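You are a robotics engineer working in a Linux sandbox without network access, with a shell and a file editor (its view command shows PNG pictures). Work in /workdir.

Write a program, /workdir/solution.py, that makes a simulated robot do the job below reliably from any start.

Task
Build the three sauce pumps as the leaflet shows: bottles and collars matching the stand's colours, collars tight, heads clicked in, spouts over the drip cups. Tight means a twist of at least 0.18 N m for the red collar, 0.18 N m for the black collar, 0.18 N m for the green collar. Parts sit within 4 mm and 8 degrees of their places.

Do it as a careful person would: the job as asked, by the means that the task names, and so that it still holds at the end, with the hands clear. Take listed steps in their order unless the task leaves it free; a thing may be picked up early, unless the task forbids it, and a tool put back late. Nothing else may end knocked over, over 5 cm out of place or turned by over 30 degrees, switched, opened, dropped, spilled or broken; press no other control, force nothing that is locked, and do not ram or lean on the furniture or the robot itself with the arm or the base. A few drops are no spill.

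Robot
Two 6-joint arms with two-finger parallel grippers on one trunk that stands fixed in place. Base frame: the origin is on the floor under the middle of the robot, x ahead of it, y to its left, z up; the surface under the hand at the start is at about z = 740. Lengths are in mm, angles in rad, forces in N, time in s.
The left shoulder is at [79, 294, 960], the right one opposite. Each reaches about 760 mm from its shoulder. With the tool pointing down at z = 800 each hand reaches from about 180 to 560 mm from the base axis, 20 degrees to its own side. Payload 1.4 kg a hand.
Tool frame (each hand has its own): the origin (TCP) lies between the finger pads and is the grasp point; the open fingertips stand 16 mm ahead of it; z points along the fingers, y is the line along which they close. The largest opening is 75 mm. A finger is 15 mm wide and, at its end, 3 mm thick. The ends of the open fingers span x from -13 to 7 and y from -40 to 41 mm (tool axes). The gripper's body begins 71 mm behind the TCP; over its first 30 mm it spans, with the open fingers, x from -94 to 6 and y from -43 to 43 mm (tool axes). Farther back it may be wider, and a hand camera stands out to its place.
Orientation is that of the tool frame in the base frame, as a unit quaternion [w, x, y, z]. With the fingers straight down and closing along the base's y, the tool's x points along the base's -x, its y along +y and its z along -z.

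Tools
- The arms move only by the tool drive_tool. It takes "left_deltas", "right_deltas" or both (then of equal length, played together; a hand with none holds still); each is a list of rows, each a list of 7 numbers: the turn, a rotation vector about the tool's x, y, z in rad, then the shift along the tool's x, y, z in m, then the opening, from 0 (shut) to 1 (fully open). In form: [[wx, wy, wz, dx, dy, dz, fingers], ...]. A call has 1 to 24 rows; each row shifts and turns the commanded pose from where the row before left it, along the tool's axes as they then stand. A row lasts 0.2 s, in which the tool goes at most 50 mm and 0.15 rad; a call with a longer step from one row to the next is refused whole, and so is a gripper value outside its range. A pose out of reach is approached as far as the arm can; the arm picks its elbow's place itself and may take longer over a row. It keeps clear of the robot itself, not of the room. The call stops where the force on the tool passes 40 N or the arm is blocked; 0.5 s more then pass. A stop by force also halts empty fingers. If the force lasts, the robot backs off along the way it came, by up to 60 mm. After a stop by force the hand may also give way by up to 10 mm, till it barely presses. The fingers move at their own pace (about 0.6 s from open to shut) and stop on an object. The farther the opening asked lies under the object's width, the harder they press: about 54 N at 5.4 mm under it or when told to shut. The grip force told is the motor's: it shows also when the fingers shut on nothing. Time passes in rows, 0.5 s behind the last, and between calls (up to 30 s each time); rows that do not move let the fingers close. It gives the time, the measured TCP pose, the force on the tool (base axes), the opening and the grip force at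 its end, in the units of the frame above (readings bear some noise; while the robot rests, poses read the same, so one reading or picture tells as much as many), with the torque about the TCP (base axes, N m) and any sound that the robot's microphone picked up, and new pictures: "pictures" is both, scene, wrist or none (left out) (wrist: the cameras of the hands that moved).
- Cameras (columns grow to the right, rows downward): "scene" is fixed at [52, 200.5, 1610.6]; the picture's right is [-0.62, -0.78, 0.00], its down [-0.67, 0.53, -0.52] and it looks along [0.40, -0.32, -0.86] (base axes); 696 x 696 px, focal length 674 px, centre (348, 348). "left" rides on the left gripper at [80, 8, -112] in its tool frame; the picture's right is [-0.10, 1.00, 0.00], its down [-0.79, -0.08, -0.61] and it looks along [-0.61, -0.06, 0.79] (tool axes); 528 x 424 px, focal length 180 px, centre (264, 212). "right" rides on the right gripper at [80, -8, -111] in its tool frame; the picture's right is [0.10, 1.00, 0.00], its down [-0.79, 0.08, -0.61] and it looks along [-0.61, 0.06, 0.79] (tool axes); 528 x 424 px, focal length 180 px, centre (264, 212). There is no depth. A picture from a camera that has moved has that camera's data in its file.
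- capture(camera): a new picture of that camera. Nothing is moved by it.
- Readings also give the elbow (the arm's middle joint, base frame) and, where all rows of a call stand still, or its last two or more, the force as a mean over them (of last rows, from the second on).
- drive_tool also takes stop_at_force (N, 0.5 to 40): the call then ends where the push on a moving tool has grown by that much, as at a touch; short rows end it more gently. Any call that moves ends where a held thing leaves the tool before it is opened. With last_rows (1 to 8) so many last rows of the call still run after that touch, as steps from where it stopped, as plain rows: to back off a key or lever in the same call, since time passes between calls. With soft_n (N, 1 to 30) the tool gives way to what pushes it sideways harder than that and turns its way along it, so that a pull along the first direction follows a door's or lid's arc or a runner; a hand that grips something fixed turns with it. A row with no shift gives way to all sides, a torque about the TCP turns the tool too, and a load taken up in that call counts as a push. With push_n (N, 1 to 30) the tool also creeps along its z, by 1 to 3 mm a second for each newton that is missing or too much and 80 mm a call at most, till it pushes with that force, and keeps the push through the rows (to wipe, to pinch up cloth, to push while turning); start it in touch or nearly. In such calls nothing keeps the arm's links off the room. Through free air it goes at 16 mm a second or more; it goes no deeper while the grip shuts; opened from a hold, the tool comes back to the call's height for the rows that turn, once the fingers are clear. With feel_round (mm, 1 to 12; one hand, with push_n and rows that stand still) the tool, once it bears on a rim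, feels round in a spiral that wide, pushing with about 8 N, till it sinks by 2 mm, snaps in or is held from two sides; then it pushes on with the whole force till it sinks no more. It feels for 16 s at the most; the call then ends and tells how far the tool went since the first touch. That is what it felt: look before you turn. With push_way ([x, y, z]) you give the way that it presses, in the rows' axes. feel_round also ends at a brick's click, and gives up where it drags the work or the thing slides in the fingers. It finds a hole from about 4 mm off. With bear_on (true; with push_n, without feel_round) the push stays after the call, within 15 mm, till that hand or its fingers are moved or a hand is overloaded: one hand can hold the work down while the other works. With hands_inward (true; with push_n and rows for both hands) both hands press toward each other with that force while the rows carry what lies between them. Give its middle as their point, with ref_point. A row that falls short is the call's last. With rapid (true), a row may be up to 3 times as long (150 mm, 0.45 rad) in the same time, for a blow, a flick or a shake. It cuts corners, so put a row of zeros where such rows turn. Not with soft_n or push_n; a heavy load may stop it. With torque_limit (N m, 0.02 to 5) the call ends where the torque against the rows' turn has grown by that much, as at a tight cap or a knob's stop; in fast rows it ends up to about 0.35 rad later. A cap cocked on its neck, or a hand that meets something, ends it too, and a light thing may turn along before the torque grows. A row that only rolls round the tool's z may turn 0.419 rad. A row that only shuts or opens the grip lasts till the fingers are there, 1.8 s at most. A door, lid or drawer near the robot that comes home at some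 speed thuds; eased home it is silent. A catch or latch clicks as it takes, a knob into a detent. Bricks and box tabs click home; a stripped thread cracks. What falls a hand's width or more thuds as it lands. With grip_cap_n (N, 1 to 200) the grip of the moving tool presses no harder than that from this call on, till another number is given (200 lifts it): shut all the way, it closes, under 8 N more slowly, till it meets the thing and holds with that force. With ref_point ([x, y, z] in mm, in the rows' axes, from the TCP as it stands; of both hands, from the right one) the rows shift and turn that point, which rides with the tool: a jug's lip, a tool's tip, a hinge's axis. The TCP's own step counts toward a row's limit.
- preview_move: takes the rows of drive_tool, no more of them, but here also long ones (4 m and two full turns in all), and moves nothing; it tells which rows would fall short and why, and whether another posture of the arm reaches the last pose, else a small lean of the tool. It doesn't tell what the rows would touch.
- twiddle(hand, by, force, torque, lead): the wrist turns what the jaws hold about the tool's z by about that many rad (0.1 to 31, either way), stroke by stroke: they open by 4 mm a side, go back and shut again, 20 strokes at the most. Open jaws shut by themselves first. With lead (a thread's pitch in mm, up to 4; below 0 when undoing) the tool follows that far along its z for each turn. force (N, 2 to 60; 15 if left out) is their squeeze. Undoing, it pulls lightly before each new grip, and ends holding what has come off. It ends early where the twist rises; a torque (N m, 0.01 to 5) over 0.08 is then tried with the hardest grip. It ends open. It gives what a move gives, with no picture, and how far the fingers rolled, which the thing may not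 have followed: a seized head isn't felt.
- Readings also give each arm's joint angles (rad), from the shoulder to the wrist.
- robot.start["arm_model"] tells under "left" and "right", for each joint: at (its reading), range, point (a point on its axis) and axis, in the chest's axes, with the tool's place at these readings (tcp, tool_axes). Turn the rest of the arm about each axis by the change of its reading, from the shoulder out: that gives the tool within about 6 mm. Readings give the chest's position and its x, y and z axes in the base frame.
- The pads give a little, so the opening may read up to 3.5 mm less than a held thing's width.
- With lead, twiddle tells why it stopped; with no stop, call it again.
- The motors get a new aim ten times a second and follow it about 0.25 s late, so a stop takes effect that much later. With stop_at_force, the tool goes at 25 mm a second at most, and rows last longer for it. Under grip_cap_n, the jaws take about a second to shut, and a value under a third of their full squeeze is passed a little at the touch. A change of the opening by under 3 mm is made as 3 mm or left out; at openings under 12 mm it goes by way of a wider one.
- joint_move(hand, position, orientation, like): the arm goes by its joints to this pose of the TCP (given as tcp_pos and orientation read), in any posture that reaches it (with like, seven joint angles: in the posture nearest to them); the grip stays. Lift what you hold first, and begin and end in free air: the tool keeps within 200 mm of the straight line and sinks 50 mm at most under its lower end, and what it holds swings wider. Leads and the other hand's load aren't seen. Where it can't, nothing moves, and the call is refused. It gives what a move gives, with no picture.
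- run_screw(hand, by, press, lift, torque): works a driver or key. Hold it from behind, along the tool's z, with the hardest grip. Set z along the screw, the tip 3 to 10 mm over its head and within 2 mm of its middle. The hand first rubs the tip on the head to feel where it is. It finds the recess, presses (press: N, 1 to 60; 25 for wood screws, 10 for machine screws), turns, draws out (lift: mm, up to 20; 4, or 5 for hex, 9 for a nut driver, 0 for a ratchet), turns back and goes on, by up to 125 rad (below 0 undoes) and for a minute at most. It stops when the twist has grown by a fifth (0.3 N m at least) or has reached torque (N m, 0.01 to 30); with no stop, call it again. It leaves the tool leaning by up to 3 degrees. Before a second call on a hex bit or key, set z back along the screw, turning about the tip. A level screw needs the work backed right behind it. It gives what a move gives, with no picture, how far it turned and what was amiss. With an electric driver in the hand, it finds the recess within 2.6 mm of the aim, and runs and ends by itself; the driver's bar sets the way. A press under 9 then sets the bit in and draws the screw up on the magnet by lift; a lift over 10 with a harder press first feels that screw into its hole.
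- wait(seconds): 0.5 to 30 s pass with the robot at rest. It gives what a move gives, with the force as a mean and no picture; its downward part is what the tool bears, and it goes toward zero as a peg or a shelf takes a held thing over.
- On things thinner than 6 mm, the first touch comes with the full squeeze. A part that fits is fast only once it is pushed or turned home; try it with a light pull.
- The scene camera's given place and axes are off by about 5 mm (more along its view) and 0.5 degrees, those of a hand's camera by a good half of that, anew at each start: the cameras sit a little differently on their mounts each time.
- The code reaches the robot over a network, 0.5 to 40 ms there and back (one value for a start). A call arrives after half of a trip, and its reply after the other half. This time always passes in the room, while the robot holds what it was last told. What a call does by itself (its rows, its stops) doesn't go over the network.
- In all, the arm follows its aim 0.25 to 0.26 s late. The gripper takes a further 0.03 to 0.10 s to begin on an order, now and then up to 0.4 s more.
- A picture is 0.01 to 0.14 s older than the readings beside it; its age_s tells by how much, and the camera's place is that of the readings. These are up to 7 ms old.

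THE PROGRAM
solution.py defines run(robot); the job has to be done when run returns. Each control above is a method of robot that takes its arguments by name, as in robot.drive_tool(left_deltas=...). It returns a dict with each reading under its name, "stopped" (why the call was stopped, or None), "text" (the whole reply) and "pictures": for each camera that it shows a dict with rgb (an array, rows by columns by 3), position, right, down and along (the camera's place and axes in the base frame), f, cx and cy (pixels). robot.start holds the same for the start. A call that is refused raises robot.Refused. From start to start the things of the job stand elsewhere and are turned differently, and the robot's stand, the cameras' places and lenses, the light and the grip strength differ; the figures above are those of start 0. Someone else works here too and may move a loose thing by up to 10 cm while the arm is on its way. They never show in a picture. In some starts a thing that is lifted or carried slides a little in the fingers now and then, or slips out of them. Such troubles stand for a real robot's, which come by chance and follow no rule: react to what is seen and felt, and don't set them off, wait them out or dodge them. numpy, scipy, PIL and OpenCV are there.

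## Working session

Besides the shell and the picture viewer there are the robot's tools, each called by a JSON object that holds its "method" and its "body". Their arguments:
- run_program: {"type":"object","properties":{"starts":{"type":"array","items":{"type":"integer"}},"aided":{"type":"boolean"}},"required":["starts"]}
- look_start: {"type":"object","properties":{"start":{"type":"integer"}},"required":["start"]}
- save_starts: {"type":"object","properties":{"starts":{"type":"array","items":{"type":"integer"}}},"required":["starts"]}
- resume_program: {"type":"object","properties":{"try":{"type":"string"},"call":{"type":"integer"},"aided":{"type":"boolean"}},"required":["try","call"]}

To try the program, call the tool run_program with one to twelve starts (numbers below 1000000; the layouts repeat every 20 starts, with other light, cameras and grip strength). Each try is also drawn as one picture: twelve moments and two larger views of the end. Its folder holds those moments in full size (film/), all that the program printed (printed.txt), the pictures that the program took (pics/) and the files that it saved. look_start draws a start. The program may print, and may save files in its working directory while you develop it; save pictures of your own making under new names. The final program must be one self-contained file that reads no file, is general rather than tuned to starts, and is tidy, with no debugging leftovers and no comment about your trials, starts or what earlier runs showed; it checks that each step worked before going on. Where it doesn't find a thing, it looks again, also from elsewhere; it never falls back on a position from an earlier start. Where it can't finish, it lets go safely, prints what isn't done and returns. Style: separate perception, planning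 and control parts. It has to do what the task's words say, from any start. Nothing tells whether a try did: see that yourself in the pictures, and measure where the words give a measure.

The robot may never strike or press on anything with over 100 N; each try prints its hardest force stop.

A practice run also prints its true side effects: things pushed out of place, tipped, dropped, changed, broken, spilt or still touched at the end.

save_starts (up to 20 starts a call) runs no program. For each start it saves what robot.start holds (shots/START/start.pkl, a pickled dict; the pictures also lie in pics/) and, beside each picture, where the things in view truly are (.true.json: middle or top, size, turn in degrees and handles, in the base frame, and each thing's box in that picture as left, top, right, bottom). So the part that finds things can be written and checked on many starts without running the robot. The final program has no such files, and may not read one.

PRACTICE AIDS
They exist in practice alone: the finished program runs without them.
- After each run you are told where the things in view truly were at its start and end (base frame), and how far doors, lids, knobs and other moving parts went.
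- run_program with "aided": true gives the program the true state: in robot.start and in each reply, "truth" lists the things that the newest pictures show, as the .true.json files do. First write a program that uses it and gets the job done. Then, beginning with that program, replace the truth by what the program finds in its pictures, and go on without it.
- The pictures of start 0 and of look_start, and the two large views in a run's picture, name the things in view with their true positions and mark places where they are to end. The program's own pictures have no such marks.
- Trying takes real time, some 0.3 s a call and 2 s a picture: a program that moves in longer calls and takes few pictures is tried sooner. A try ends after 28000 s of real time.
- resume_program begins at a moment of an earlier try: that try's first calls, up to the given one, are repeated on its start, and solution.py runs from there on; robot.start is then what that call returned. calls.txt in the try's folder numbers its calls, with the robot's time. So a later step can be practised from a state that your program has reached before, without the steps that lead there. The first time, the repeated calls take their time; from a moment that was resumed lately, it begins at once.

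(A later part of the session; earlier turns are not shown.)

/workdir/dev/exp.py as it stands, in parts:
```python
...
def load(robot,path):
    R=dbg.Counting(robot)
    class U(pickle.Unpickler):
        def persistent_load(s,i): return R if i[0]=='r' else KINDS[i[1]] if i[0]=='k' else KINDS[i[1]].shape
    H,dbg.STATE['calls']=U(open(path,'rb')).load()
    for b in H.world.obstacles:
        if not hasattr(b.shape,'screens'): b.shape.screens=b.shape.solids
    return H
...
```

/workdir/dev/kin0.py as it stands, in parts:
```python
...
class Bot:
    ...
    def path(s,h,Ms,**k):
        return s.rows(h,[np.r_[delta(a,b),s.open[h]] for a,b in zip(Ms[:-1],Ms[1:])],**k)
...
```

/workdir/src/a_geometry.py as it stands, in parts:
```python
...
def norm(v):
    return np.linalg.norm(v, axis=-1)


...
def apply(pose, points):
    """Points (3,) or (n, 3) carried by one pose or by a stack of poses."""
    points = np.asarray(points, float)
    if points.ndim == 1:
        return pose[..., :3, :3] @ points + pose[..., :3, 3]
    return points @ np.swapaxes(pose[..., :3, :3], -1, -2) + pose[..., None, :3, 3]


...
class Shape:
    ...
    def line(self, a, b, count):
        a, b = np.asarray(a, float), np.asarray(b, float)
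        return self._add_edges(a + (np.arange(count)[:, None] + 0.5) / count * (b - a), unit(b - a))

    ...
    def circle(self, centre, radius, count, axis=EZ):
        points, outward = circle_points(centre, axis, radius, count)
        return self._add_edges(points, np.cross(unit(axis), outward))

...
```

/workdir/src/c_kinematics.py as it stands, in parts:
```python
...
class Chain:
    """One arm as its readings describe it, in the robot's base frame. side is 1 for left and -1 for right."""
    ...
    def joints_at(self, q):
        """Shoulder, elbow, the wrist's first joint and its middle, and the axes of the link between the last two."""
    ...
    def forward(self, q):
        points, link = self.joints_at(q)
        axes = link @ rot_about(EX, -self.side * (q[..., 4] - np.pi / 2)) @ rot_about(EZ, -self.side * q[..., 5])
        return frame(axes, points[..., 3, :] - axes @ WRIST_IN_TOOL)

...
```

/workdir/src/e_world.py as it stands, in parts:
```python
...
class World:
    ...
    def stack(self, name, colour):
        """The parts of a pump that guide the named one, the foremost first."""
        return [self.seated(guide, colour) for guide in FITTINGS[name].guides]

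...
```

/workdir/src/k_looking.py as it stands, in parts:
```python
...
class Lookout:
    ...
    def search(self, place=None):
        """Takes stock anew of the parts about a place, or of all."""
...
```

{"method": "run_program", "body": {"starts": [0,1,2]}}

```text
start 0: the program ran to its end; ended at 4 s after 450 calls; force stops 0; side effects: none; picture: runs/033_start0/film.png
truly, at the start (base frame, mm): red bottle middle [504.0, 114.0, 802.0], turned 72.0 degrees; pump tube middle [582.0, -368.0, 765.0], turned 13.0 degrees; spring middle [673.0, -444.0, 758.0], turned 175.0 degrees; drip cup middle [320.0, -197.0, 756.0], turned 167.0 degrees; black bottle middle [608.0, 36.0, 802.0], turned 72.0 degrees; pump tube middle [410.0, -356.0, 762.0], turned -51.0 degrees; spring middle [672.0, -324.0, 747.0], turned -90.0 degrees; drip cup middle [469.0, 10.0, 760.0], turned 178.0 degrees; green bottle middle [610.0, 115.0, 802.0], turned -90.0 degrees; pump tube middle [615.0, -500.0, 816.0], turned -90.0 degrees; spring middle [471.0, -542.0, 768.0], turned -133.0 degrees; drip cup middle [365.0, 26.0, 760.0], turned -90.0 degrees; red collar middle [359.0, 131.0, 758.0], turned -92.0 degrees; pump head middle [377.0, -428.0, 760.0], turned -178.0 degrees; black collar middle [301.0, -17.0, 748.0], turned 26.0 degrees; pump head middle [383.0, -271.0, 760.0], turned 85.0 degrees
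truly, at the end (base frame, mm): red bottle middle [504.0, 114.0, 802.0], turned 72.0 degrees; pump tube middle [582.0, -368.0, 765.0], turned 13.0 degrees; spring middle [673.0, -444.0, 758.0], turned 175.0 degrees; drip cup middle [320.0, -197.0, 756.0], turned 167.0 degrees; black bottle middle [608.0, 36.0, 802.0], turned 72.0 degrees; pump tube middle [410.0, -356.0, 762.0], turned -51.0 degrees; spring middle [672.0, -324.0, 747.0], turned -90.0 degrees; drip cup middle [469.0, 10.0, 760.0], turned 178.0 degrees; green bottle middle [610.0, 115.0, 802.0], turned -90.0 degrees; pump tube middle [615.0, -500.0, 816.0], turned -90.0 degrees; spring middle [471.0, -542.0, 768.0], turned -133.0 degrees; drip cup middle [365.0, 26.0, 760.0], turned -90.0 degrees; red collar middle [359.0, 131.0, 758.0], turned -92.0 degrees; pump head middle [377.0, -428.0, 760.0], turned -178.0 degrees; black collar middle [301.0, -17.0, 748.0], turned 26.0 degrees; pump head middle [383.0, -271.0, 760.0], turned 85.0 degrees
every row is in reach
every row is in reach
every row is in reach

start 1: the program ran to its end; ended at 6 s after 450 calls; force stops 0; side effects: none; picture: runs/033_start1/film.png
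truly, at the start (base frame, mm): red bottle middle [535.0, 75.0, 802.0], turned 86.0 degrees; pump tube middle [370.0, -384.0, 762.0], turned -108.0 degrees; spring middle [342.0, -336.0, 768.0], turned 150.0 degrees; drip cup middle [324.0, 85.0, 758.0], turned 168.0 degrees; black bottle middle [600.0, -8.0, 802.0], turned -99.0 degrees; pump tube middle [573.0, -496.0, 762.0], turned -45.0 degrees; spring middle [343.0, -435.0, 768.0], turned 5.0 degrees; drip cup middle [491.0, -67.0, 760.0], turned -12.0 degrees; green bottle middle [624.0, 89.0, 802.0], turned 156.0 degrees; pump tube middle [642.0, -593.0, 762.0], turned -14.0 degrees; spring middle [521.0, -594.0, 768.0], turned -123.0 degrees; drip cup middle [321.0, -38.0, 757.0], turned -165.0 degrees; red collar middle [339.0, -211.0, 758.0], turned 50.0 degrees; pump head middle [421.0, -440.0, 773.0], turned -90.0 degrees; black collar middle [471.0, 8.0, 758.0], turned 105.0 degrees; pump head middle [421.0, -495.0, 773.0], turned -90.0 degrees
truly, at the end (base frame, mm): red bottle middle [535.0, 75.0, 802.0], turned 86.0 degrees; pump tube middle [370.0, -384.0, 762.0], turned -108.0 degrees; spring middle [342.0, -336.0, 768.0], turned 150.0 degrees; drip cup middle [324.0, 85.0, 758.0], turned 168.0 degrees; black bottle middle [600.0, -8.0, 802.0], turned -99.0 degrees; pump tube middle [573.0, -496.0, 762.0], turned -45.0 degrees; spring middle [343.0, -435.0, 768.0], turned 5.0 degrees; drip cup middle [491.0, -67.0, 760.0], turned -12.0 degrees; green bottle middle [624.0, 89.0, 802.0], turned 156.0 degrees; pump tube middle [642.0, -593.0, 762.0], turned -14.0 degrees; spring middle [521.0, -594.0, 768.0], turned -123.0 degrees; drip cup middle [321.0, -38.0, 757.0], turned -165.0 degrees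; red collar middle [339.0, -211.0, 758.0], turned 50.0 degrees; pump head middle [421.0, -440.0, 773.0], turned -90.0 degrees; black collar middle [471.0, 8.0, 758.0], turned 105.0 degrees; pump head middle [421.0, -495.0, 773.0], turned -90.0 degrees
every row is in reach
every row is in reach
every row is in reach

start 2: the program ran to its end; ended at 6 s after 450 calls; force stops 0; side effects: none; picture: runs/033_start2/film.png
truly, at the start (base frame, mm): red bottle middle [466.0, 60.0, 802.0], turned 14.0 degrees; pump tube middle [524.0, -357.0, 761.0], turned 112.0 degrees; spring middle [481.0, -297.0, 768.0], turned -173.0 degrees; drip cup middle [275.0, -116.0, 758.0], turned -102.0 degrees; black bottle middle [579.0, -11.0, 802.0], turned 94.0 degrees; pump tube middle [312.0, -391.0, 762.0], turned 28.0 degrees; spring middle [565.0, -246.0, 768.0], turned -33.0 degrees; drip cup middle [295.0, -22.0, 760.0], turned -147.0 degrees; green bottle middle [547.0, 108.0, 802.0], turned 175.0 degrees; pump tube middle [565.0, -450.0, 816.0], turned -90.0 degrees; spring middle [368.0, -535.0, 758.0], turned 135.0 degrees; drip cup middle [263.0, 63.0, 755.0], turned 157.0 degrees; red collar middle [380.0, 40.0, 758.0], turned -90.0 degrees; pump head middle [400.0, -330.0, 760.0], turned -96.0 degrees; black collar middle [317.0, 164.0, 758.0], turned 12.0 degrees; pump head middle [316.0, -237.0, 760.0], turned 91.0 degrees
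truly, at the end (base frame, mm): red bottle middle [466.0, 60.0, 802.0], turned 14.0 degrees; pump tube middle [524.0, -357.0, 761.0], turned 112.0 degrees; spring middle [481.0, -297.0, 768.0], turned -173.0 degrees; drip cup middle [275.0, -116.0, 758.0], turned -102.0 degrees; black bottle middle [579.0, -11.0, 802.0], turned 94.0 degrees; pump tube middle [312.0, -391.0, 762.0], turned 28.0 degrees; spring middle [565.0, -246.0, 768.0], turned -33.0 degrees; drip cup middle [295.0, -22.0, 760.0], turned -147.0 degrees; green bottle middle [547.0, 108.0, 802.0], turned 175.0 degrees; pump tube middle [565.0, -450.0, 816.0], turned -90.0 degrees; spring middle [368.0, -535.0, 758.0], turned 135.0 degrees; drip cup middle [263.0, 63.0, 755.0], turned 157.0 degrees; red collar middle [380.0, 40.0, 758.0], turned -90.0 degrees; pump head middle [400.0, -330.0, 760.0], turned -96.0 degrees; black collar middle [317.0, 164.0, 758.0], turned 12.0 degrees; pump head middle [316.0, -237.0, 760.0], turned 91.0 degrees
right hand would fall short: row 11, 12 (row 11: the arm would meet the robot's body; short by 13.0 mm and 0.087 rad; no clear posture reaches the last pose from here)
every row is in reach
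right hand would fall short: row 12 (row 12: the arm would meet the other arm; short by 57.0 mm and 0.175 rad; no clear posture reaches the last pose from here; it does with the tool turned by [0.209, -0.07, -0.122] rad about the base axes)
```

```bash
cd /workdir; cat > dev/body.py <<'EOF'
import sys,pickle,re,glob; sys.path[:0]=['/workdir/src','/workdir/dev']
from j_control import *
ch=Chain(-1); Q=[];Y=[]
from collections import Counter
C=Counter()
for f in glob.glob('runs/033_*/probe.pkl'):
    for q0,q,t in pickle.load(open(f,'rb')):
        qs=np.linspace(q0,q,13)
        m=re.search(r'\(row (\d+): ([^;]*);',t)
        C[m.group(2) if m else t[:30]]+=1
        if not m: Q+=list(qs[8:]); Y+=[0]*5
        elif 'body' in m.group(2):
            k=int(m.group(1)); Q+=[qs[k],qs[k-1]]; Y+=[1,0]
Q=np.array(Q);Y=np.array(Y); print(C,Y.sum(),len(Y))
T=ch.forward(Q); J,link=ch.joints_at(Q)
pts={'tcp':T[:,:3,3],'cam':apply(T,np.array([88,0,-120.])),'wrist':J[:,3],'w1':J[:,2],'elbow':J[:,1],'motor':J[:,3]-70*link[:,:,0]}
for n,p in pts.items():
    print(n,'hit',np.percentile(p[Y==1],[0,10,50,90,100],axis=0).T.round(0).tolist())
for k in np.flatnonzero(Y)[:40]: print(Q[k].round(2).tolist(),*[f"{n}{p[k].round(0)}" for n,p in pts.items() if n in('tcp','cam','wrist','elbow')])
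pickle.dump((Q,Y),open('cache/body.pkl','wb'))
EOF
python dev/body.py
```

```text
Counter({'every row is in reach': 1010, "the arm would meet the robot's body": 175, 'the arm would meet the other arm': 165}) 175 5400
tcp hit [[152.0, 167.0, 202.0, 257.0, 316.0], [-483.0, -412.0, -193.0, 50.0, 215.0], [752.0, 771.0, 829.0, 902.0, 1004.0]]
cam hit [[44.0, 77.0, 165.0, 272.0, 359.0], [-524.0, -367.0, -224.0, -24.0, 188.0], [756.0, 853.0, 921.0, 996.0, 1076.0]]
wrist hit [[24.0, 135.0, 198.0, 250.0, 322.0], [-566.0, -445.0, -173.0, 16.0, 136.0], [844.0, 912.0, 980.0, 1050.0, 1149.0]]
w1 hit [[25.0, 128.0, 193.0, 254.0, 361.0], [-594.0, -446.0, -179.0, 9.0, 139.0], [917.0, 972.0, 1050.0, 1116.0, 1213.0]]
elbow hit [[-149.0, -18.0, 87.0, 145.0, 241.0], [-506.0, -349.0, -257.0, -149.0, -66.0], [983.0, 1162.0, 1208.0, 1223.0, 1224.0]]
motor hit [[16.0, 159.0, 238.0, 307.0, 374.0], [-624.0, -495.0, -130.0, 80.0, 199.0], [832.0, 902.0, 985.0, 1064.0, 1186.0]]
[1.01, 0.06, 2.33, 0.37, 1.19, -0.89] tcp[199. -21. 851.] cam[ 246. -149.  911.] wrist[ 205.  -68. 1017.] elbow[  78. -271. 1224.]
[-0.39, -0.15, 2.6, 0.73, 1.56, 0.65] tcp[ 202. -326.  833.] cam[ 160. -253.  956.] wrist[ 228. -368.  998.] elbow[  42. -293. 1221.]
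[0.34, -1.15, 2.66, 1.08, 2.02, 0.92] tcp[ 188. -299.  924.] cam[  70. -218.  962.] wrist[ 115. -281. 1079.] elbow[-149. -373. 1068.]
[1.05, 0.22, 2.33, 0.68, 1.61, -1.55] tcp[ 227. -113.  812.] cam[ 302. -148.  935.] wrist[190. -76. 976.] elbow[  98. -234. 1218.]
[0.76, 0.17, 2.39, 0.67, 1.58, -0.64] tcp[ 217. -189.  812.] cam[ 210. -267.  938.] wrist[ 236. -134.  973.] elbow[ 108. -255. 1220.]
[0.04, -0.39, 2.46, 0.86, 1.54, 0.12] tcp[ 231. -283.  896.] cam[ 120. -281.  995.] wrist[ 239. -293. 1068.] elbow[ -21. -303. 1204.]
[-0.69, -0.38, 2.63, 0.85, 1.55, 0.95] tcp[ 189. -355.  858.] cam[ 189. -266.  977.] wrist[ 178. -398. 1024.] elbow[  -0. -250. 1205.]
[0.81, -0.51, 2.56, 0.67, 1.68, 0.24] tcp[ 201. -164.  894.] cam[  89. -231.  966.] wrist[ 175. -180. 1063.] elbow[ -16. -379. 1190.]
[1.26, 0.32, 2.05, 0.83, 1.74, -1.33] tcp[216. -45. 846.] cam[273. -77. 980.] wrist[ 156.   -4. 1001.] elbow[  92. -201. 1210.]
[1.11, 0.59, 2.71, -1.03, 2.4, 1.18] tcp[295. -35. 775.] cam[150.  -6. 763.] wrist[167. -82. 879.] elbow[ 134. -149. 1179.]
[1.01, 0.12, 2.74, -0.49, 1.49, -0.94] tcp[253. -31. 813.] cam[ 260. -173.  857.] wrist[ 182. -104.  951.] elbow[  87. -256. 1222.]
[-1.27, -0.76, 3.0, -0.03, 0.66, -0.12] tcp[ 238. -441.  906.] cam[ 110. -371.  874.] wrist[  98. -422. 1004.] elbow[  12. -146. 1151.]
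[0.55, -0.34, 2.65, 0.67, 1.0, -1.63] tcp[ 200. -153.  855.] cam[ 269. -274.  909.] wrist[ 201. -214. 1016.] elbow[   1. -336. 1208.]
[-0.23, -0.25, 2.5, 0.78, 1.66, 0.04] tcp[ 218. -350.  864.] cam[ 123. -313.  973.] wrist[ 246. -343. 1034.] elbow[  16. -290. 1216.]
[-1.1, 0.22, 2.35, 1.0, 1.37, 1.36] tcp[ 199. -404.  839.] cam[ 270. -412.  970.] wrist[ 164. -504.  975.] elbow[  96. -370. 1217.]
[0.49, -0.26, 2.58, 0.79, 1.56, 0.7] tcp[ 176. -205.  851.] cam[  87. -189.  969.] wrist[ 215. -218. 1018.] elbow[  18. -322. 1215.]
[-0.86, -0.16, 2.55, 0.72, 1.66, 1.39] tcp[ 206. -426.  840.] cam[ 267. -348.  951.] wrist[ 185. -446. 1010.] elbow[  45. -283. 1221.]
[1.32, 0.18, 2.46, -0.03, 2.19, -0.45] tcp[245. -33. 844.] cam[ 175. -148.  907.] wrist[128. -33. 971.] elbow[  77. -235. 1220.]
[0.66, 0.52, 2.43, 0.59, 1.88, -1.21] tcp[ 240. -274.  763.] cam[ 285. -293.  903.] wrist[ 242. -160.  892.] elbow[ 180. -208. 1189.]
[-1.68, -0.5, 2.74, 0.9, 0.82, 0.28] tcp[ 173. -394.  899.] cam[ 119. -303. 1004.] wrist[  46. -422. 1012.] elbow[  72. -195. 1192.]
[-1.17, 0.57, 2.14, 0.86, 1.38, 0.75] tcp[ 193. -454.  788.] cam[ 224. -436.  932.] wrist[ 174. -566.  918.] elbow[ 124. -450. 1182.]
[1.05, 0.5, 2.32, 0.7, 2.01, 0.77] tcp[ 180. -177.  769.] cam[  73. -150.  869.] wrist[186. -78. 910.] elbow[ 132. -173. 1192.]
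[1.69, 0.21, 2.06, 0.75, 2.51, -0.09] tcp[164.  -9. 934.] cam[  83. -115. 1000.] wrist[  24.    7. 1033.] elbow[  51. -227. 1218.]
[0.87, 0.24, 2.55, 0.04, 1.53, 1.47] tcp[207. -45. 777.] cam[115. -26. 893.] wrist[ 217. -112.  935.] elbow[ 114. -236. 1216.]
[0.78, 0.02, 2.74, 0.25, 2.15, 0.23] tcp[ 230. -247.  797.] cam[ 103. -257.  875.] wrist[ 188. -172.  946.] elbow[  78. -282. 1224.]
[-0.69, 0.51, 2.31, 0.82, 1.63, 1.07] tcp[ 193. -372.  774.] cam[ 260. -318.  896.] wrist[ 252. -457.  912.] elbow[ 175. -394. 1191.]
[0.69, 0.14, 2.73, -0.17, 1.77, -0.19] tcp[ 273. -176.  771.] cam[ 168. -253.  843.] wrist[ 224. -164.  935.] elbow[ 104. -264. 1221.]
[0.64, -0.07, 2.62, 0.55, 1.61, 2.0] tcp[ 214. -144.  813.] cam[188. -57. 931.] wrist[ 214. -186.  980.] elbow[  61. -299. 1223.]
[0.94, -0.08, 2.38, 0.61, 1.55, 0.34] tcp[186. -97. 863.] cam[ 100. -169.  961.] wrist[ 201. -106. 1034.] elbow[  59. -301. 1223.]
[-0.45, -0.26, 2.6, 0.59, 1.78, 0.12] tcp[ 207. -403.  846.] cam[ 124. -324.  941.] wrist[ 228. -380. 1015.] elbow[  18. -280. 1215.]
[0.4, -0.1, 2.52, 0.8, 1.68, -0.19] tcp[ 199. -270.  844.] cam[ 130. -304.  972.] wrist[ 240. -224. 1005.] elbow[  54. -302. 1223.]
[-0.13, 0.17, 2.72, 0.29, 2.03, 0.03] tcp[ 183. -390.  776.] cam[ 107. -323.  885.] wrist[ 241. -324.  924.] elbow[ 125. -309. 1220.]
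[1.21, 0.18, 2.09, 0.84, 1.89, 0.06] tcp[198. -76. 876.] cam[ 126. -147.  985.] wrist[ 164.  -23. 1036.] elbow[  83. -238. 1220.]
[0.98, 0.25, 2.27, 1.06, 2.02, 0.69] tcp[ 180. -206.  853.] cam[  81. -170.  957.] wrist[197. -98. 985.] elbow[ 107. -230. 1216.]
[0.96, 0.29, 2.38, 0.02, 1.36, -0.15] tcp[221. -17. 788.] cam[ 179. -144.  854.] wrist[227. -59. 954.] elbow[ 115. -221. 1213.]
[0.97, 0.33, 2.41, 0.4, 1.91, 0.77] tcp[ 208. -129.  766.] cam[  93. -126.  859.] wrist[205. -88. 933.] elbow[ 120. -212. 1209.]
[-1.04, 0.12, 2.69, 0.47, 0.51, 0.13] tcp[ 250. -332.  868.] cam[ 126. -316.  947.] wrist[ 150. -453.  937.] elbow[  86. -344. 1222.]
[0.74, -0.63, 2.68, 0.79, 1.59, 1.36] tcp[ 162. -154.  882.] cam[  64. -124.  989.] wrist[ 158. -211. 1044.] elbow[ -40. -391. 1174.]
[1.05, -0.01, 2.43, 0.63, 1.89, 0.05] tcp[ 204. -150.  843.] cam[ 119. -214.  947.] wrist[ 175.  -99. 1005.] elbow[  69. -284. 1224.]
[-1.02, 0.72, 2.13, 0.68, 0.65, -0.22] tcp[ 280. -417.  788.] cam[ 158. -423.  873.] wrist[ 213. -552.  872.] elbow[ 161. -466. 1158.]
```

```bash
cd /workdir; cat > dev/body2.py <<'EOF'
import sys,pickle; sys.path[:0]=['/workdir/src','/workdir/dev']
from j_control import *
from scipy.optimize import minimize
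ch=Chain(-1); Q,Y=pickle.load(open('cache/body.pkl','rb'))
T=ch.forward(Q); J,link=ch.joints_at(Q)
keep=(T[:,0,3]<380); Q,Y,T,J,link=Q[keep],Y[keep],T[keep],J[keep],link[keep]
names=['tcp','cam','grip','wrist','w1','motor','fore']
P_=np.stack([T[:,:3,3],apply(T,np.array([88,0,-120.])),apply(T,np.array([-44,0,-80.])),J[:,3],J[:,2],J[:,3]-70*link[:,:,0],(J[:,1]+J[:,2])/2],1)
def box(p,a,b,c0,c1):
    d=np.stack([p[...,0]-a,np.abs(p[...,1])-b,np.maximum(p[...,2]-c1,c0-p[...,2])],-1)
    return norm(np.maximum(d,0))+np.minimum(d.max(-1),0)
def room(x):
    d=np.minimum(box(P_,x[0],x[1],0,x[2]),box(P_,x[3],x[4],0,x[5]))
    return (d-x[6:]).min(1)
def loss(x):
    r=room(x); return np.sum(np.where(Y,3,1)*np.logaddexp(0,np.where(Y,r,-r)/6))+1e-4*np.sum((x-x0)**2)
for x0 in ([130,380,960,150,120,1300,60,60,60,60,60,60,60],[100,350,1000,130,170,1100,70,40,80,60,60,60,60]):
    x0=np.array(x0,float); x=minimize(loss,x0,method='Powell').x; r=room(x)
    print(x.round(0),loss(x),'missed',((r>0)&(Y==1)).sum(),'false',((r<0)&(Y==0)).sum(),np.sort(r[Y==1])[-12:].round(0),np.sort(r[Y==0])[:8].round(0))
for k in np.flatnonzero((Y==1)&(r>12)): print(Q[k].round(2).tolist(),round(r[k]),*[f"{n}{p.round(0)}" for n,p in zip(names,P_[k]) if n in('tcp','cam','wrist')])
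EOF
python dev/body2.py
```

```text
[ 164.  418.  862.  -20.  354. 1300.   40.   11.   73.   22.  -55.   44.   38.] 589.1233513252427 missed 33 false 96 [14. 16. 17. 18. 19. 23. 24. 35. 36. 55. 63. 67.] [-44. -37. -36. -34. -31. -28. -27. -26.]
[ 202.  447.  896.   40.  363. 1150.   -1.  -27.   31.  -17.   -7.  -11.    6.] 544.2250026647512 missed 31 false 101 [10. 10. 12. 12. 16. 22. 22. 30. 41. 46. 52. 58.] [-32. -27. -25. -25. -24. -24. -23. -23.]
[0.04, -0.39, 2.46, 0.86, 1.54, 0.12] 30 tcp[ 231. -283.  896.] cam[ 120. -281.  995.] wrist[ 239. -293. 1068.]
[-0.23, -0.25, 2.5, 0.78, 1.66, 0.04] 16 tcp[ 218. -350.  864.] cam[ 123. -313.  973.] wrist[ 246. -343. 1034.]
[-0.32, -0.68, 2.47, 1.19, 1.57, 0.94] 12 tcp[ 185. -305.  931.] cam[ 140. -215. 1040.] wrist[ 172. -337. 1099.]
[-0.29, -0.29, 2.43, 1.41, 1.25, 1.25] 41 tcp[ 167. -236.  936.] cam[ 208. -204. 1076.] wrist[ 208. -344. 1064.]
[0.47, -0.3, 2.46, 0.85, 2.36, 0.31] 58 tcp[ 254. -323.  921.] cam[ 125. -271.  975.] wrist[ 227. -214. 1052.]
[-0.41, -0.43, 2.37, 1.06, 1.12, -0.25] 46 tcp[ 223. -303.  936.] cam[ 104. -329. 1022.] wrist[ 217. -368. 1095.]
[0.23, -0.21, 2.47, 1.04, 2.29, 0.07] 22 tcp[ 197. -379.  917.] cam[ 108. -313. 1016.] wrist[ 236. -260. 1035.]
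[0.25, -0.39, 2.56, 0.61, 1.89, 0.14] 52 tcp[ 265. -296.  883.] cam[ 136. -278.  954.] wrist[ 237. -255. 1048.]
[-0.74, -0.37, 2.42, 1.31, 1.54, 1.03] 22 tcp[ 158. -333.  917.] cam[ 195. -269. 1046.] wrist[ 173. -404. 1073.]
```

```bash
cd /workdir; cat > dev/body2.py <<'EOF'
import sys,pickle; sys.path[:0]=['/workdir/src','/workdir/dev']
from j_control import *
from scipy.optimize import minimize
ch=Chain(-1); Q,Y=pickle.load(open('cache/body.pkl','rb'))
T=ch.forward(Q); J,link=ch.joints_at(Q)
keep=(T[:,0,3]<360); Q,Y,T,J,link=Q[keep],Y[keep],T[keep],J[keep],link[keep]
names=['tcp','cam','grip','wrist','gripb']
P_=np.stack([T[:,:3,3],apply(T,np.array([88,0,-120.])),apply(T,np.array([-44,0,-80.])),J[:,3],apply(T,np.array([0,0,-80.]))],1)
def box(p,a,b,c0,c1):
    d=np.stack([p[...,0]-a,np.abs(p[...,1])-b,np.maximum(p[...,2]-c1,c0-p[...,2])],-1)
    return norm(np.maximum(d,0))+np.minimum(d.max(-1),0)
def cyl(p,c,r,top):
    d=np.stack([norm(p[...,:2]-c)-r,p[...,2]-top],-1)
    return norm(np.maximum(d,0))+np.minimum(d.max(-1),0)
def parts(x):
    return np.stack([box(P_,x[0],x[1],0,x[2]),cyl(P_,(x[3],0),x[4],x[5]),cyl(P_,(60,-300),x[6],x[7])],-1)-np.r_[40,x[8:]][:,None]
def room(x): return parts(x).min((1,2))
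def loss(x):
    r=room(x); return np.sum(np.where(Y,3,1)*np.logaddexp(0,np.where(Y,r,-r)/6))+1e-4*np.sum((x-x0)**2)
for x0 in ([160,420,860,0,100,1300,50,1050,20,70,30,60],[120,350,900,50,130,1000,60,1000,30,80,60,60],[160,420,760,0,150,1000,50,1050,30,70,50,60]):
    x0=np.array(x0,float); x=minimize(loss,x0,method='Powell').x; r=room(x)
    print(x.round(0),loss(x),'missed',((r>0)&(Y==1)).sum(),'false',((r<0)&(Y==0)).sum(),np.sort(r[Y==1])[-12:].round(0),np.sort(r[Y==0])[:8].round(0))
    print(Counter(map(lambda a:(names[a//3],a%3),parts(x)[Y==1].reshape(Y.sum(),-1).argmin(1))))
import cv2
im=np.full((900,1500,3),255,np.uint8)
for j,n in enumerate((0,1,2)):
  for y in (0,1):
    for p in P_[Y==y,n]:
        c=(0,0,255) if y else (200,200,200)
        cv2.circle(im,(int(j*500+p[0]),int(280-p[1])//2+10),2,c,-1); cv2.circle(im,(int(j*500+p[0]),int(900-(p[2]-700))),2,c,-1)
  for xx in range(0,500,100): cv2.line(im,(j*500+xx,0),(j*500+xx,900),(255,200,200))
cv2.imwrite('pics/m.png',im)
EOF
python dev/body2.py
```

```text
[ 160.  417.  850. -107.  100. 1300.   53. 1005.   21.   82.   45.   39.] 325.1130954599132 missed 27 false 77 [ 3.  4.  4.  5.  5.  6.  7.  8.  8.  8.  9. 10.] [-33. -20. -20. -18. -18. -17. -16. -15.]
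Counter({('grip', np.int64(0)): 67, ('tcp', np.int64(0)): 52, ('cam', np.int64(2)): 26, ('cam', np.int64(0)): 16, ('grip', np.int64(2)): 9, ('wrist', np.int64(2)): 2, ('wrist', np.int64(1)): 1, ('tcp', np.int64(2)): 1, ('gripb', np.int64(0)): 1})
[ 160.  417.  850. -163.  154. 1029.   53. 1004.   21.   82.   45.   39.] 329.3825905178884 missed 28 false 77 [ 3.  4.  5.  5.  5.  6.  7.  8.  8.  9.  9. 10.] [-33. -20. -20. -18. -18. -17. -16. -15.]
Counter({('grip', np.int64(0)): 67, ('tcp', np.int64(0)): 52, ('cam', np.int64(2)): 26, ('cam', np.int64(0)): 16, ('grip', np.int64(2)): 9, ('wrist', np.int64(2)): 2, ('wrist', np.int64(1)): 1, ('tcp', np.int64(2)): 1, ('gripb', np.int64(0)): 1})
[ 160.  417.  850.  -74.   69. 1026.   53. 1004.   21.   82.   46.   39.] 325.9798992782803 missed 28 false 75 [3. 4. 4. 5. 5. 6. 7. 8. 8. 9. 9. 9.] [-33. -20. -20. -18. -18. -17. -15. -15.]
Counter({('grip', np.int64(0)): 67, ('tcp', np.int64(0)): 52, ('cam', np.int64(2)): 26, ('cam', np.int64(0)): 16, ('grip', np.int64(2)): 9, ('wrist', np.int64(2)): 2, ('wrist', np.int64(1)): 1, ('tcp', np.int64(2)): 1, ('gripb', np.int64(0)): 1})
```

View /workdir/pics/m.png

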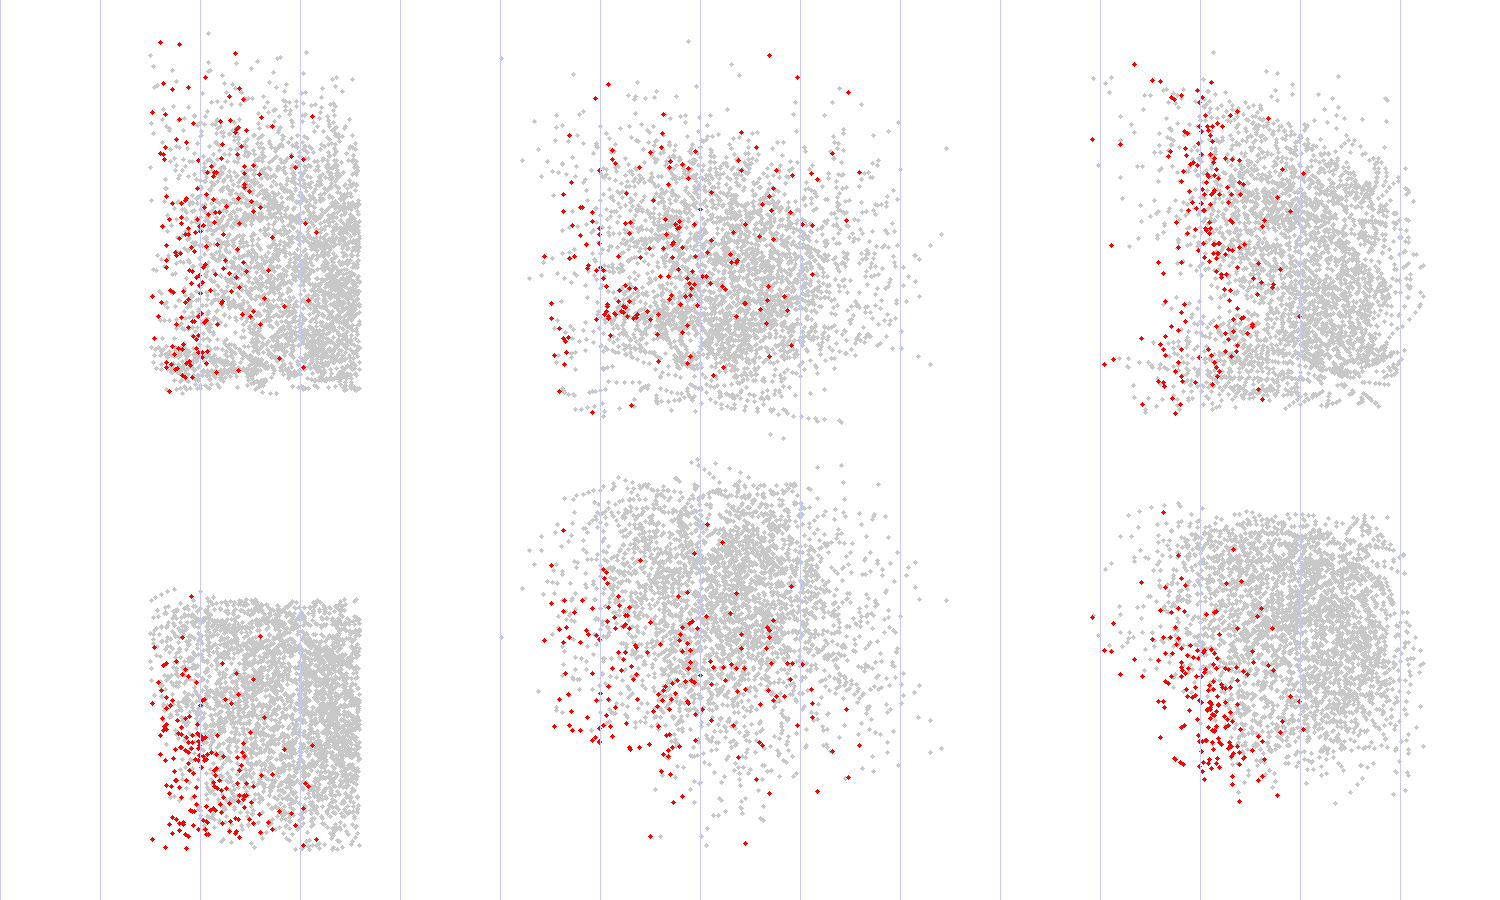

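```bash
cd /workdir; awk '{n=substr($0,2,4)+0} n>=276 && n<=392' runs/032_start2/out.txt | grep -v "  sink\|  found\|  refit\|  look" | cut -c1-200; grep -n "^2[89][0-9] \|^3[0-4][0-9] " runs/032_start2/replies.txt | grep -v "| right joints allow" | cut -c1-260 | head
```

```text
[ 276   361s cpu  52]   seated tube [-0.11  2.03 -0.01] 41 0.55
[ 276   361s cpu  52]   sits? tube [-0.1   2.01 -0.01] 59.59 41 0.55 free 0.35 [-0.11 -8.69  0.06  7.56 -1.57 -0.01] | true-est [ 0.41 -0.58 -0.22] tilt 0 (est 0) yaw 163.0 age 0
[ 276   361s cpu  53] TASK tube black place
[ 276   361s cpu  54] PLAN take tube [ 125.77 -310.1    66.69] 1.67 r(121,-309,124 w21 tilt30) r(51,1,135 w21 tilt30)
[ 280   368s cpu  54]   truth | true-est [-0.95 -0.02 -0.5 ] tilt 0 (est 0) yaw -90.0 age 0
[ 283   370s cpu  54]   at grip [-0.17 -0.32  0.11  0.65 -1.12 -0.4 ] [-4.3  1.2  1.7]
[ 285   372s cpu  54]   shut 19.4 20.8 41.9
[ 286   372s cpu  54]   in hand tube [ 0.07  0.03 -0.04  0.94 -0.04  0.61]
[ 286   372s cpu  54]   in hand tube [ 0.    0.    0.    0.41 -0.03 -0.64]
[ 288   375s cpu  54]   slip? 105 0.5 104 0.52 0.32
[ 288   375s cpu  55] PLAN leave tube [ 125.86 -310.35  171.18] 0.55 r(52,1,136 w20 tilt30)
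[ 290   378s cpu  55]   slip? 99 0.51 97 0.55 0.79
[ 292   379s cpu  55]   seated black bottle [-0.11  0.01  0.  ] 45 0.59
[ 292   379s cpu  55]   miss [2.16 0.27 0.4 ] [ 0.23 -0.1 ]
[ 294   380s cpu  55]   seated black bottle [-0.26  0.28  0.  ] 44 0.61
[ 294   380s cpu  55]   miss [ 0.43  0.23 -1.24] [-0.01 -0.05]
[ 295   382s cpu  55]   ENTERED 11.25 of 93.0 | true-est [ 0.1   1.28 18.03] tilt 0 (est 0) yaw -85.0 age 1
[ 300   393s cpu  55]   DOWN 94.56 of 93.0
[ 306   398s cpu  55]   seated tube [-0.99 -2.03 -0.01] 93 0.58
[ 306   398s cpu  55]   sits? tube [-0.94 -2.01 -0.01] -11.76 93 0.58 free 0.61 [ 0.25 -1.21  0.    2.37  0.5  -0.13] | true-est [ 0.87 -0.21 -0.21] tilt 0 (est 0) yaw -85.0 age 0
[ 306   398s cpu  55] TASK tube green place
[ 306   398s cpu  60] PLAN take tube [  84.56 -216.92   11.77] 9.31 r(67,-223,21 w8 tilt28) r(-124,40,21 w8 tilt27) r(-141,110,24 w21 tilt34) r(51,-75,133 w21 tilt50)
[ 310   406s cpu  61]   truth | true-est [-1.27 -0.42 -0.51] tilt 83 (est 83) yaw 112.0 age 0
[ 313   409s cpu  61]   at grip [ 0.35 -0.33  0.72  2.81  1.19 -9.21] [-7.4 -1.4 12.7]
[ 313   409s cpu  61] SETBACK the way to the tube is blocked [  84.25 -216.95   11.84]
[ 316   412s cpu  61] BOARD MOVED [-0.   -0.    0.62  3.97 -1.45  0.  ] 0.24 0.61
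[ 329   434s cpu  63]   struck out head [ -35.95 -331.93    9.7 ]
[ 329   434s cpu  64] SEARCHED [  84.25 -216.95   11.84] missing
[ 329   434s cpu  64] TASK tube green place
[ 329   434s cpu  71] PLAN take tube [  84.14 -216.79   11.91] 11.03 r(66,-226,20 w8 tilt38) r(-120,60,19 w8 tilt37) r(-132,130,21 w21 tilt23) r(53,-77,130 w21 tilt60)
[ 333   447s cpu  72]   truth | true-est [ 5.16 -1.27  0.33] tilt 82 (est 83) yaw 113.0 age 0
[ 336   449s cpu  72]   at grip [-0.33 -0.22  0.36  1.46  2.99 -5.58] [-18.7   0.1  14.8]
[ 339   452s cpu  72]   shut 6.7 8.0 44.1
[ 340   452s cpu  72]   in hand tube [-0.1   0.94 -0.16 -1.26  0.2  -0.72]
[ 340   452s cpu  72]   in hand tube [ 0.    0.    0.    4.86 -0.46 -8.43]
[ 342   454s cpu  73]   slip? 43 0.48 41 0.63 2.82
[ 342   454s cpu  73]   in hand tube [-0.1   2.52 -0.14 -0.33  0.03 -0.18]
[ 342   454s cpu  75] PLAN leave tube [  68.11 -221.42   47.92] 7.02 r(-122,74,18 w8 tilt43) r(-132,130,21 w21 tilt23) r(53,-77,130 w21 tilt60)
[ 342   454s cpu  75] SETBACK no free way None
[ 344   459s cpu  76] TASK tube green place
[ 344   459s cpu  95] PLAN leave tube [  49.72 -230.92   77.36] 1.43 r(8,248,18 w8 tilt43)
[ 344   459s cpu  95] SETBACK no free way None
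[ 346   481s cpu  95] TASK tube green place
[ 346   481s cpu  99] PLAN leave tube [   9.76 -226.43  134.57] 6.89 r(-114,58,18 w8 tilt43) r(-129,116,24 w21 tilt34) r(51,-75,133 w21 tilt50)
[ 348   489s cpu  99]   slip? 41 0.59 41 0.59 0.79
[ 356   497s cpu  99] BOARD MOVED [-0.   -0.    0.67  4.57 -1.3   0.  ] 0.17 0.58
[ 357   497s cpu 100] PLAN take tube [-117.13   82.57   11.28] 1.61 r(-128,134,25 w21 tilt25) r(50,-75,132 w21 tilt60)
[ 361   503s cpu 100]   truth | true-est [ 6.84 -5.42  0.62] tilt 82 (est 83) yaw -165.0 age 0
[ 364   505s cpu 100]   at grip [-0.27 -0.02  0.19 -0.81  0.19 -0.21] [ 1.5  4.8 -1.3]
[ 366   507s cpu 100]   shut 20.0 20.8 42.3
[ 367   507s cpu 100]   in hand tube [-0.11  0.2   0.19 -0.93  0.1  -0.62]
[ 367   507s cpu 100]   in hand tube [ 0.    0.    0.    0.26 -0.02 -0.39]
[ 369   509s cpu 101]   slip? 99 0.69 98 0.72 0.49
[ 369   509s cpu 101] PLAN leave tube [-115.49   83.36   57.25] 1.3 r(52,-74,131 w21 tilt60)
[ 372   516s cpu 101]   slip? 95 0.51 95 0.55 0.62
[ 374   516s cpu 101]   seated green bottle [ 0.15 -0.43  0.  ] 39 0.54
[ 374   516s cpu 101]   miss [ 0.82 -0.06  1.14] [0.18 0.03]
[ 375   518s cpu 101]   ENTERED 15.6 of 93.0 | true-est [10.49 -0.97 19.38] tilt 0 (est 0) yaw 68.0 age 1
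[ 379   526s cpu 101]   DOWN 93.6 of 93.0
[ 385   530s cpu 102]   seated tube [-1.68  0.38  0.02] 102 0.56
[ 385   530s cpu 102]   sits? tube [-1.68  0.38  0.02] -60.24 102 0.56 free 0.58 [-0.51  0.17  0.   -0.37 -0.96  0.15] | true-est [10.75 -2.13 -0.24] tilt 0 (est 0) yaw 89.0 age 0
[ 385   530s cpu 102] TASK collar green place
[ 385   530s cpu 102] PLAN take green collar [-14.16 312.89   8.36] 2.73 r(-21,310,20 w41 tilt40) r(48,-74,126 w41 tilt40)
[ 389   537s cpu 102]   flip 0.8 0.77
[ 389   537s cpu 102]   truth | true-est [ 1.35 -1.25 -0.37] tilt 0 (est 0) yaw -73.0 age 57
[ 392   539s cpu 102]   at grip [ 0.45 -1.49 -0.32  0.12 -0.36  0.54] [-5.2 -5.   2.1]
```

```bash
cd /workdir; awk '{n=substr($0,2,4)+0} n>=255 && n<=410' runs/032_start5/out.txt | grep -v "  sink\|  found\|  refit\|  look\|miss\b\|track" | cut -c1-200
```

```text
[ 255   371s cpu  51]   seated black bottle [ 0.48 -0.35  0.  ] 77 0.6
[ 255   371s cpu  51]   sits? black bottle [ 0.42 -0.37  0.  ] -0.72 77 0.6 free 0.67 [ 0.05  1.17  0.3  -1.94  0.14 -0.1 ] | true-est [0.22 0.35 0.47] tilt 0 (est 0) yaw 89.0 age 0
[ 255   371s cpu  51] TASK bottle red place
[ 255   371s cpu  51] PLAN take red bottle [  3.23 248.62  52.03] 0.4 r(3,249,71 w55 tilt10) r(55,80,79 w55 tilt10)
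[ 259   376s cpu  51]   flip 0.75 0.55
[ 259   376s cpu  51]   truth | true-est [-0.45  0.5   1.46] tilt 0 (est 1) yaw -75.0 age 0
[ 262   380s cpu  51]   at grip [ 0.35  1.19  0.53 -0.57 -1.    1.56] [-0.2 -0.8  1.9]
[ 265   382s cpu  51]   shut 54.1 54.8 39.5
[ 266   382s cpu  52]   in hand red bottle [ 0.21 -0.55  0.16 -1.74  0.14 -1.14]
[ 266   382s cpu  52]   in hand red bottle [ 0.    0.    0.   -0.48  0.05  0.7 ]
[ 268   384s cpu  52]   slip? 77 0.65 76 0.67 0.7
[ 268   384s cpu  52] PLAN leave red bottle [  1.4  246.97  94.31] 0.02 r(55,82,78 w55 tilt10)
[ 270   386s cpu  52]   slip? 73 0.44 74 0.67 3.18
[ 270   386s cpu  52]   in hand red bottle [-0.42  0.27 -0.2  -0.72 -0.22  2.73]
[ 270   386s cpu  52] PLAN leave red bottle [ 55.2   76.57 106.33] 0.02 r(55,82,81 w55 tilt10)
[ 272   387s cpu  52]   slip? 76 0.67 74 0.68 0.2
[ 282   394s cpu  53]   ENTERED 12.46 of 36.3 | true-est [ 0.49  1.51 19.63] tilt 0 (est 0) yaw -90.0 age 2
[ 285   399s cpu  53]   DOWN 37.56 of 36.3
[ 291   403s cpu  53]   seated red bottle [-1.    1.02 -0.04] 125 0.68
[ 291   403s cpu  53]   sits? red bottle [-0.95  0.97 -0.04] -90.27 125 0.68 free 0.8 [-0.1   0.01  0.08  0.37 -0.56 -1.02] | true-est [-0.3  -0.02  0.52] tilt 0 (est 0) yaw -90.0 age 0
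[ 291   403s cpu  53] TASK tube red place
[ 291   403s cpu  54] PLAN take tube [  35.51 -225.29   11.47] 1.2 r(10,-274,24 w21 tilt23) r(51,85,134 w21 tilt60)
[ 296   412s cpu  54]   truth | true-est [ 0.63  0.82 -0.8 ] tilt 83 (est 83) yaw -29.0 age 0
[ 299   415s cpu  55]   at grip [-0.2   0.47  0.34  1.12  0.25 -0.71] [ 4.2 -3.  -0.5]
[ 301   417s cpu  55]   shut 19.8 20.8 39.6
[ 302   417s cpu  55]   in hand tube [-0.35  0.04 -0.59 -0.5  -0.08 -0.31]
[ 302   417s cpu  55]   in hand tube [ 0.    0.    0.    0.9  -0.09 -1.39]
[ 304   419s cpu  55]   slip? 70 0.72 68 0.74 0.41
[ 304   419s cpu  55] PLAN leave tube [  35.17 -226.3    55.47] 0.59 r(51,84,133 w21 tilt60)
[ 306   424s cpu  55]   slip? 62 0.71 62 0.8 4.68
[ 306   424s cpu  55]   in hand tube [ 0.25  1.86  0.39 -1.05  0.05  1.46]
[ 306   424s cpu  55] PLAN leave tube [ 56.64  80.77 183.58] 0.56 r(51,85,135 w20 tilt58)
[ 308   425s cpu  55]   slip? 65 0.74 66 0.76 0.44
[ 310   426s cpu  55]   seated red bottle [-0.77 -0.1  -0.  ] 48 0.71
[ 311   429s cpu  55]   ENTERED 19.98 of 93.0 | true-est [ 0.21  0.17 26.76] tilt 0 (est 0) yaw 27.0 age 1
[ 314   436s cpu  55]   DOWN 93.28 of 93.0
[ 320   440s cpu  56]   seated tube [ 1.02 -1.23  0.  ] 58 0.8
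[ 320   440s cpu  56]   sits? tube [ 1.05 -1.26  0.  ] 131.89 58 0.8 free 0.91 [-1.63 -1.03  0.    1.33 -2.34  1.9 ] | true-est [ 0.57 -0.61 -0.23] tilt 0 (est 0) yaw 27.0 age 0
[ 320   440s cpu  56] TASK tube black place
[ 320   440s cpu  63] PLAN take tube [  38.07 -300.01   12.05] 7.05 r(78,-293,23 w21 tilt38) r(-132,-3,22 w21 tilt37) r(-132,8,21 w21 tilt33) r(54,2,131 w21 tilt50)
[ 325   455s cpu  64]   truth | true-est [-0.04 -0.12 -0.04] tilt 82 (est 83) yaw 99.0 age 0
[ 328   458s cpu  64]   at grip [-0.27  0.08  0.38  2.79  0.26 -0.63] [-11.9   4.4   5.8]
[ 331   461s cpu  64]   shut 30.7 20.8 40.2
[ 331   461s cpu  64] SETBACK the fingers have missed the tube [  37.84 -299.95   12.17]
[ 350   489s cpu  65] SEARCHED [  37.84 -299.95   12.17] missing
[ 350   489s cpu  65] TASK tube black place
[ 350   489s cpu  72] PLAN take tube [  37.31 -300.02   11.83] 7.25 r(51,-297,23 w21 tilt28) r(-102,304,23 w21 tilt27) r(-133,329,24 w21 tilt34) r(52,4,133 w21 tilt50)
[ 354   500s cpu  72]   truth | true-est [ 0.19  0.1  -0.86] tilt 83 (est 83) yaw 100.0 age 0
[ 357   502s cpu  72]   at grip [ 0.18  0.34 -0.48 -0.33  0.06 -1.31] [-3.7  3.   1.3]
[ 359   505s cpu  72]   shut 19.5 20.8 40.5
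[ 360   505s cpu  73]   in hand tube [-0.06  0.28 -0.17  0.57 -0.03  0.35]
[ 360   505s cpu  73]   in hand tube [ 0.    0.    0.   -0.17  0.02  0.28]
[ 362   506s cpu  73]   slip? 68 0.7 68 0.74 1.15
[ 362   506s cpu  73] PLAN leave tube [  36.52 -300.19   53.56] 5.97 r(-102,305,25 w20 tilt28) r(-133,329,24 w21 tilt34) r(52,4,133 w21 tilt50)
[ 362   506s cpu  73] SETBACK no free way None
[ 364   510s cpu  73] TASK tube green place
[ 364   510s cpu  78] PLAN leave tube [  20.87 -298.8   121.06] 0.52 r(46,277,25 w20 tilt28)
[ 366   520s cpu  78]   slip? 68 0.77 67 0.79 1.35
[ 376   528s cpu  82] PLAN take tube [ 33.55 270.63  12.25] 4.52 l(77,292,29 w21 tilt14) l(48,-71,140 w21 tilt90)
[ 381   542s cpu  82]   truth | true-est [ 0.07  0.46 -0.4 ] tilt 82 (est 83) yaw 115.0 age 0
[ 384   545s cpu  83]   at grip [-0.09  1.08 -0.58  0.34 -0.85  0.88] [-4.4  1.3  1.4]
[ 387   548s cpu  83]   shut 19.5 20.8 38.5
[ 388   548s cpu  83]   in hand tube [-0.    0.42 -0.36 -1.91 -0.19 -1.25]
[ 388   548s cpu  83]   in hand tube [ 0.    0.    0.   -0.94 -0.1   1.42]
[ 390   550s cpu  83]   slip? 83 0.6 84 0.65 2.34
[ 390   550s cpu  83] PLAN leave tube [ 34.49 271.21  56.45] 4.96 l(49,-71,151 w20 tilt91)
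[ 393   556s cpu  83]   slip? 80 0.18 79 0.19 2.56
[ 395   557s cpu  83]   seated green bottle [0. 0. 0.] 0 0.0
[ 397   558s cpu  83]   seated green bottle [0. 0. 0.] 0 0.0
[ 398   560s cpu  83]   ENTERED 12.55 of 69.0 | true-est [-0.34  0.18 12.33] tilt 1 (est 0) yaw 64.0 age 1
[ 400   566s cpu  83]   DOWN 85.73 of 69.0
[ 406   570s cpu  84]   seated tube [-0.23  0.54  0.  ] 44 0.33
[ 406   570s cpu  84]   sits? tube [-0.22  0.52  0.  ] -48.28 44 0.33 free 0.37 [-1.34 -0.51 -0.    1.27 -3.03  0.6 ] | true-est [-0.29 -0.36 -0.23] tilt 0 (est 0) yaw 64.0 age 0
[ 406   570s cpu  84] TASK tube black place
[ 406   570s cpu  89] SETBACK no tube can be taken [134.69 -81.14  12.09]
```

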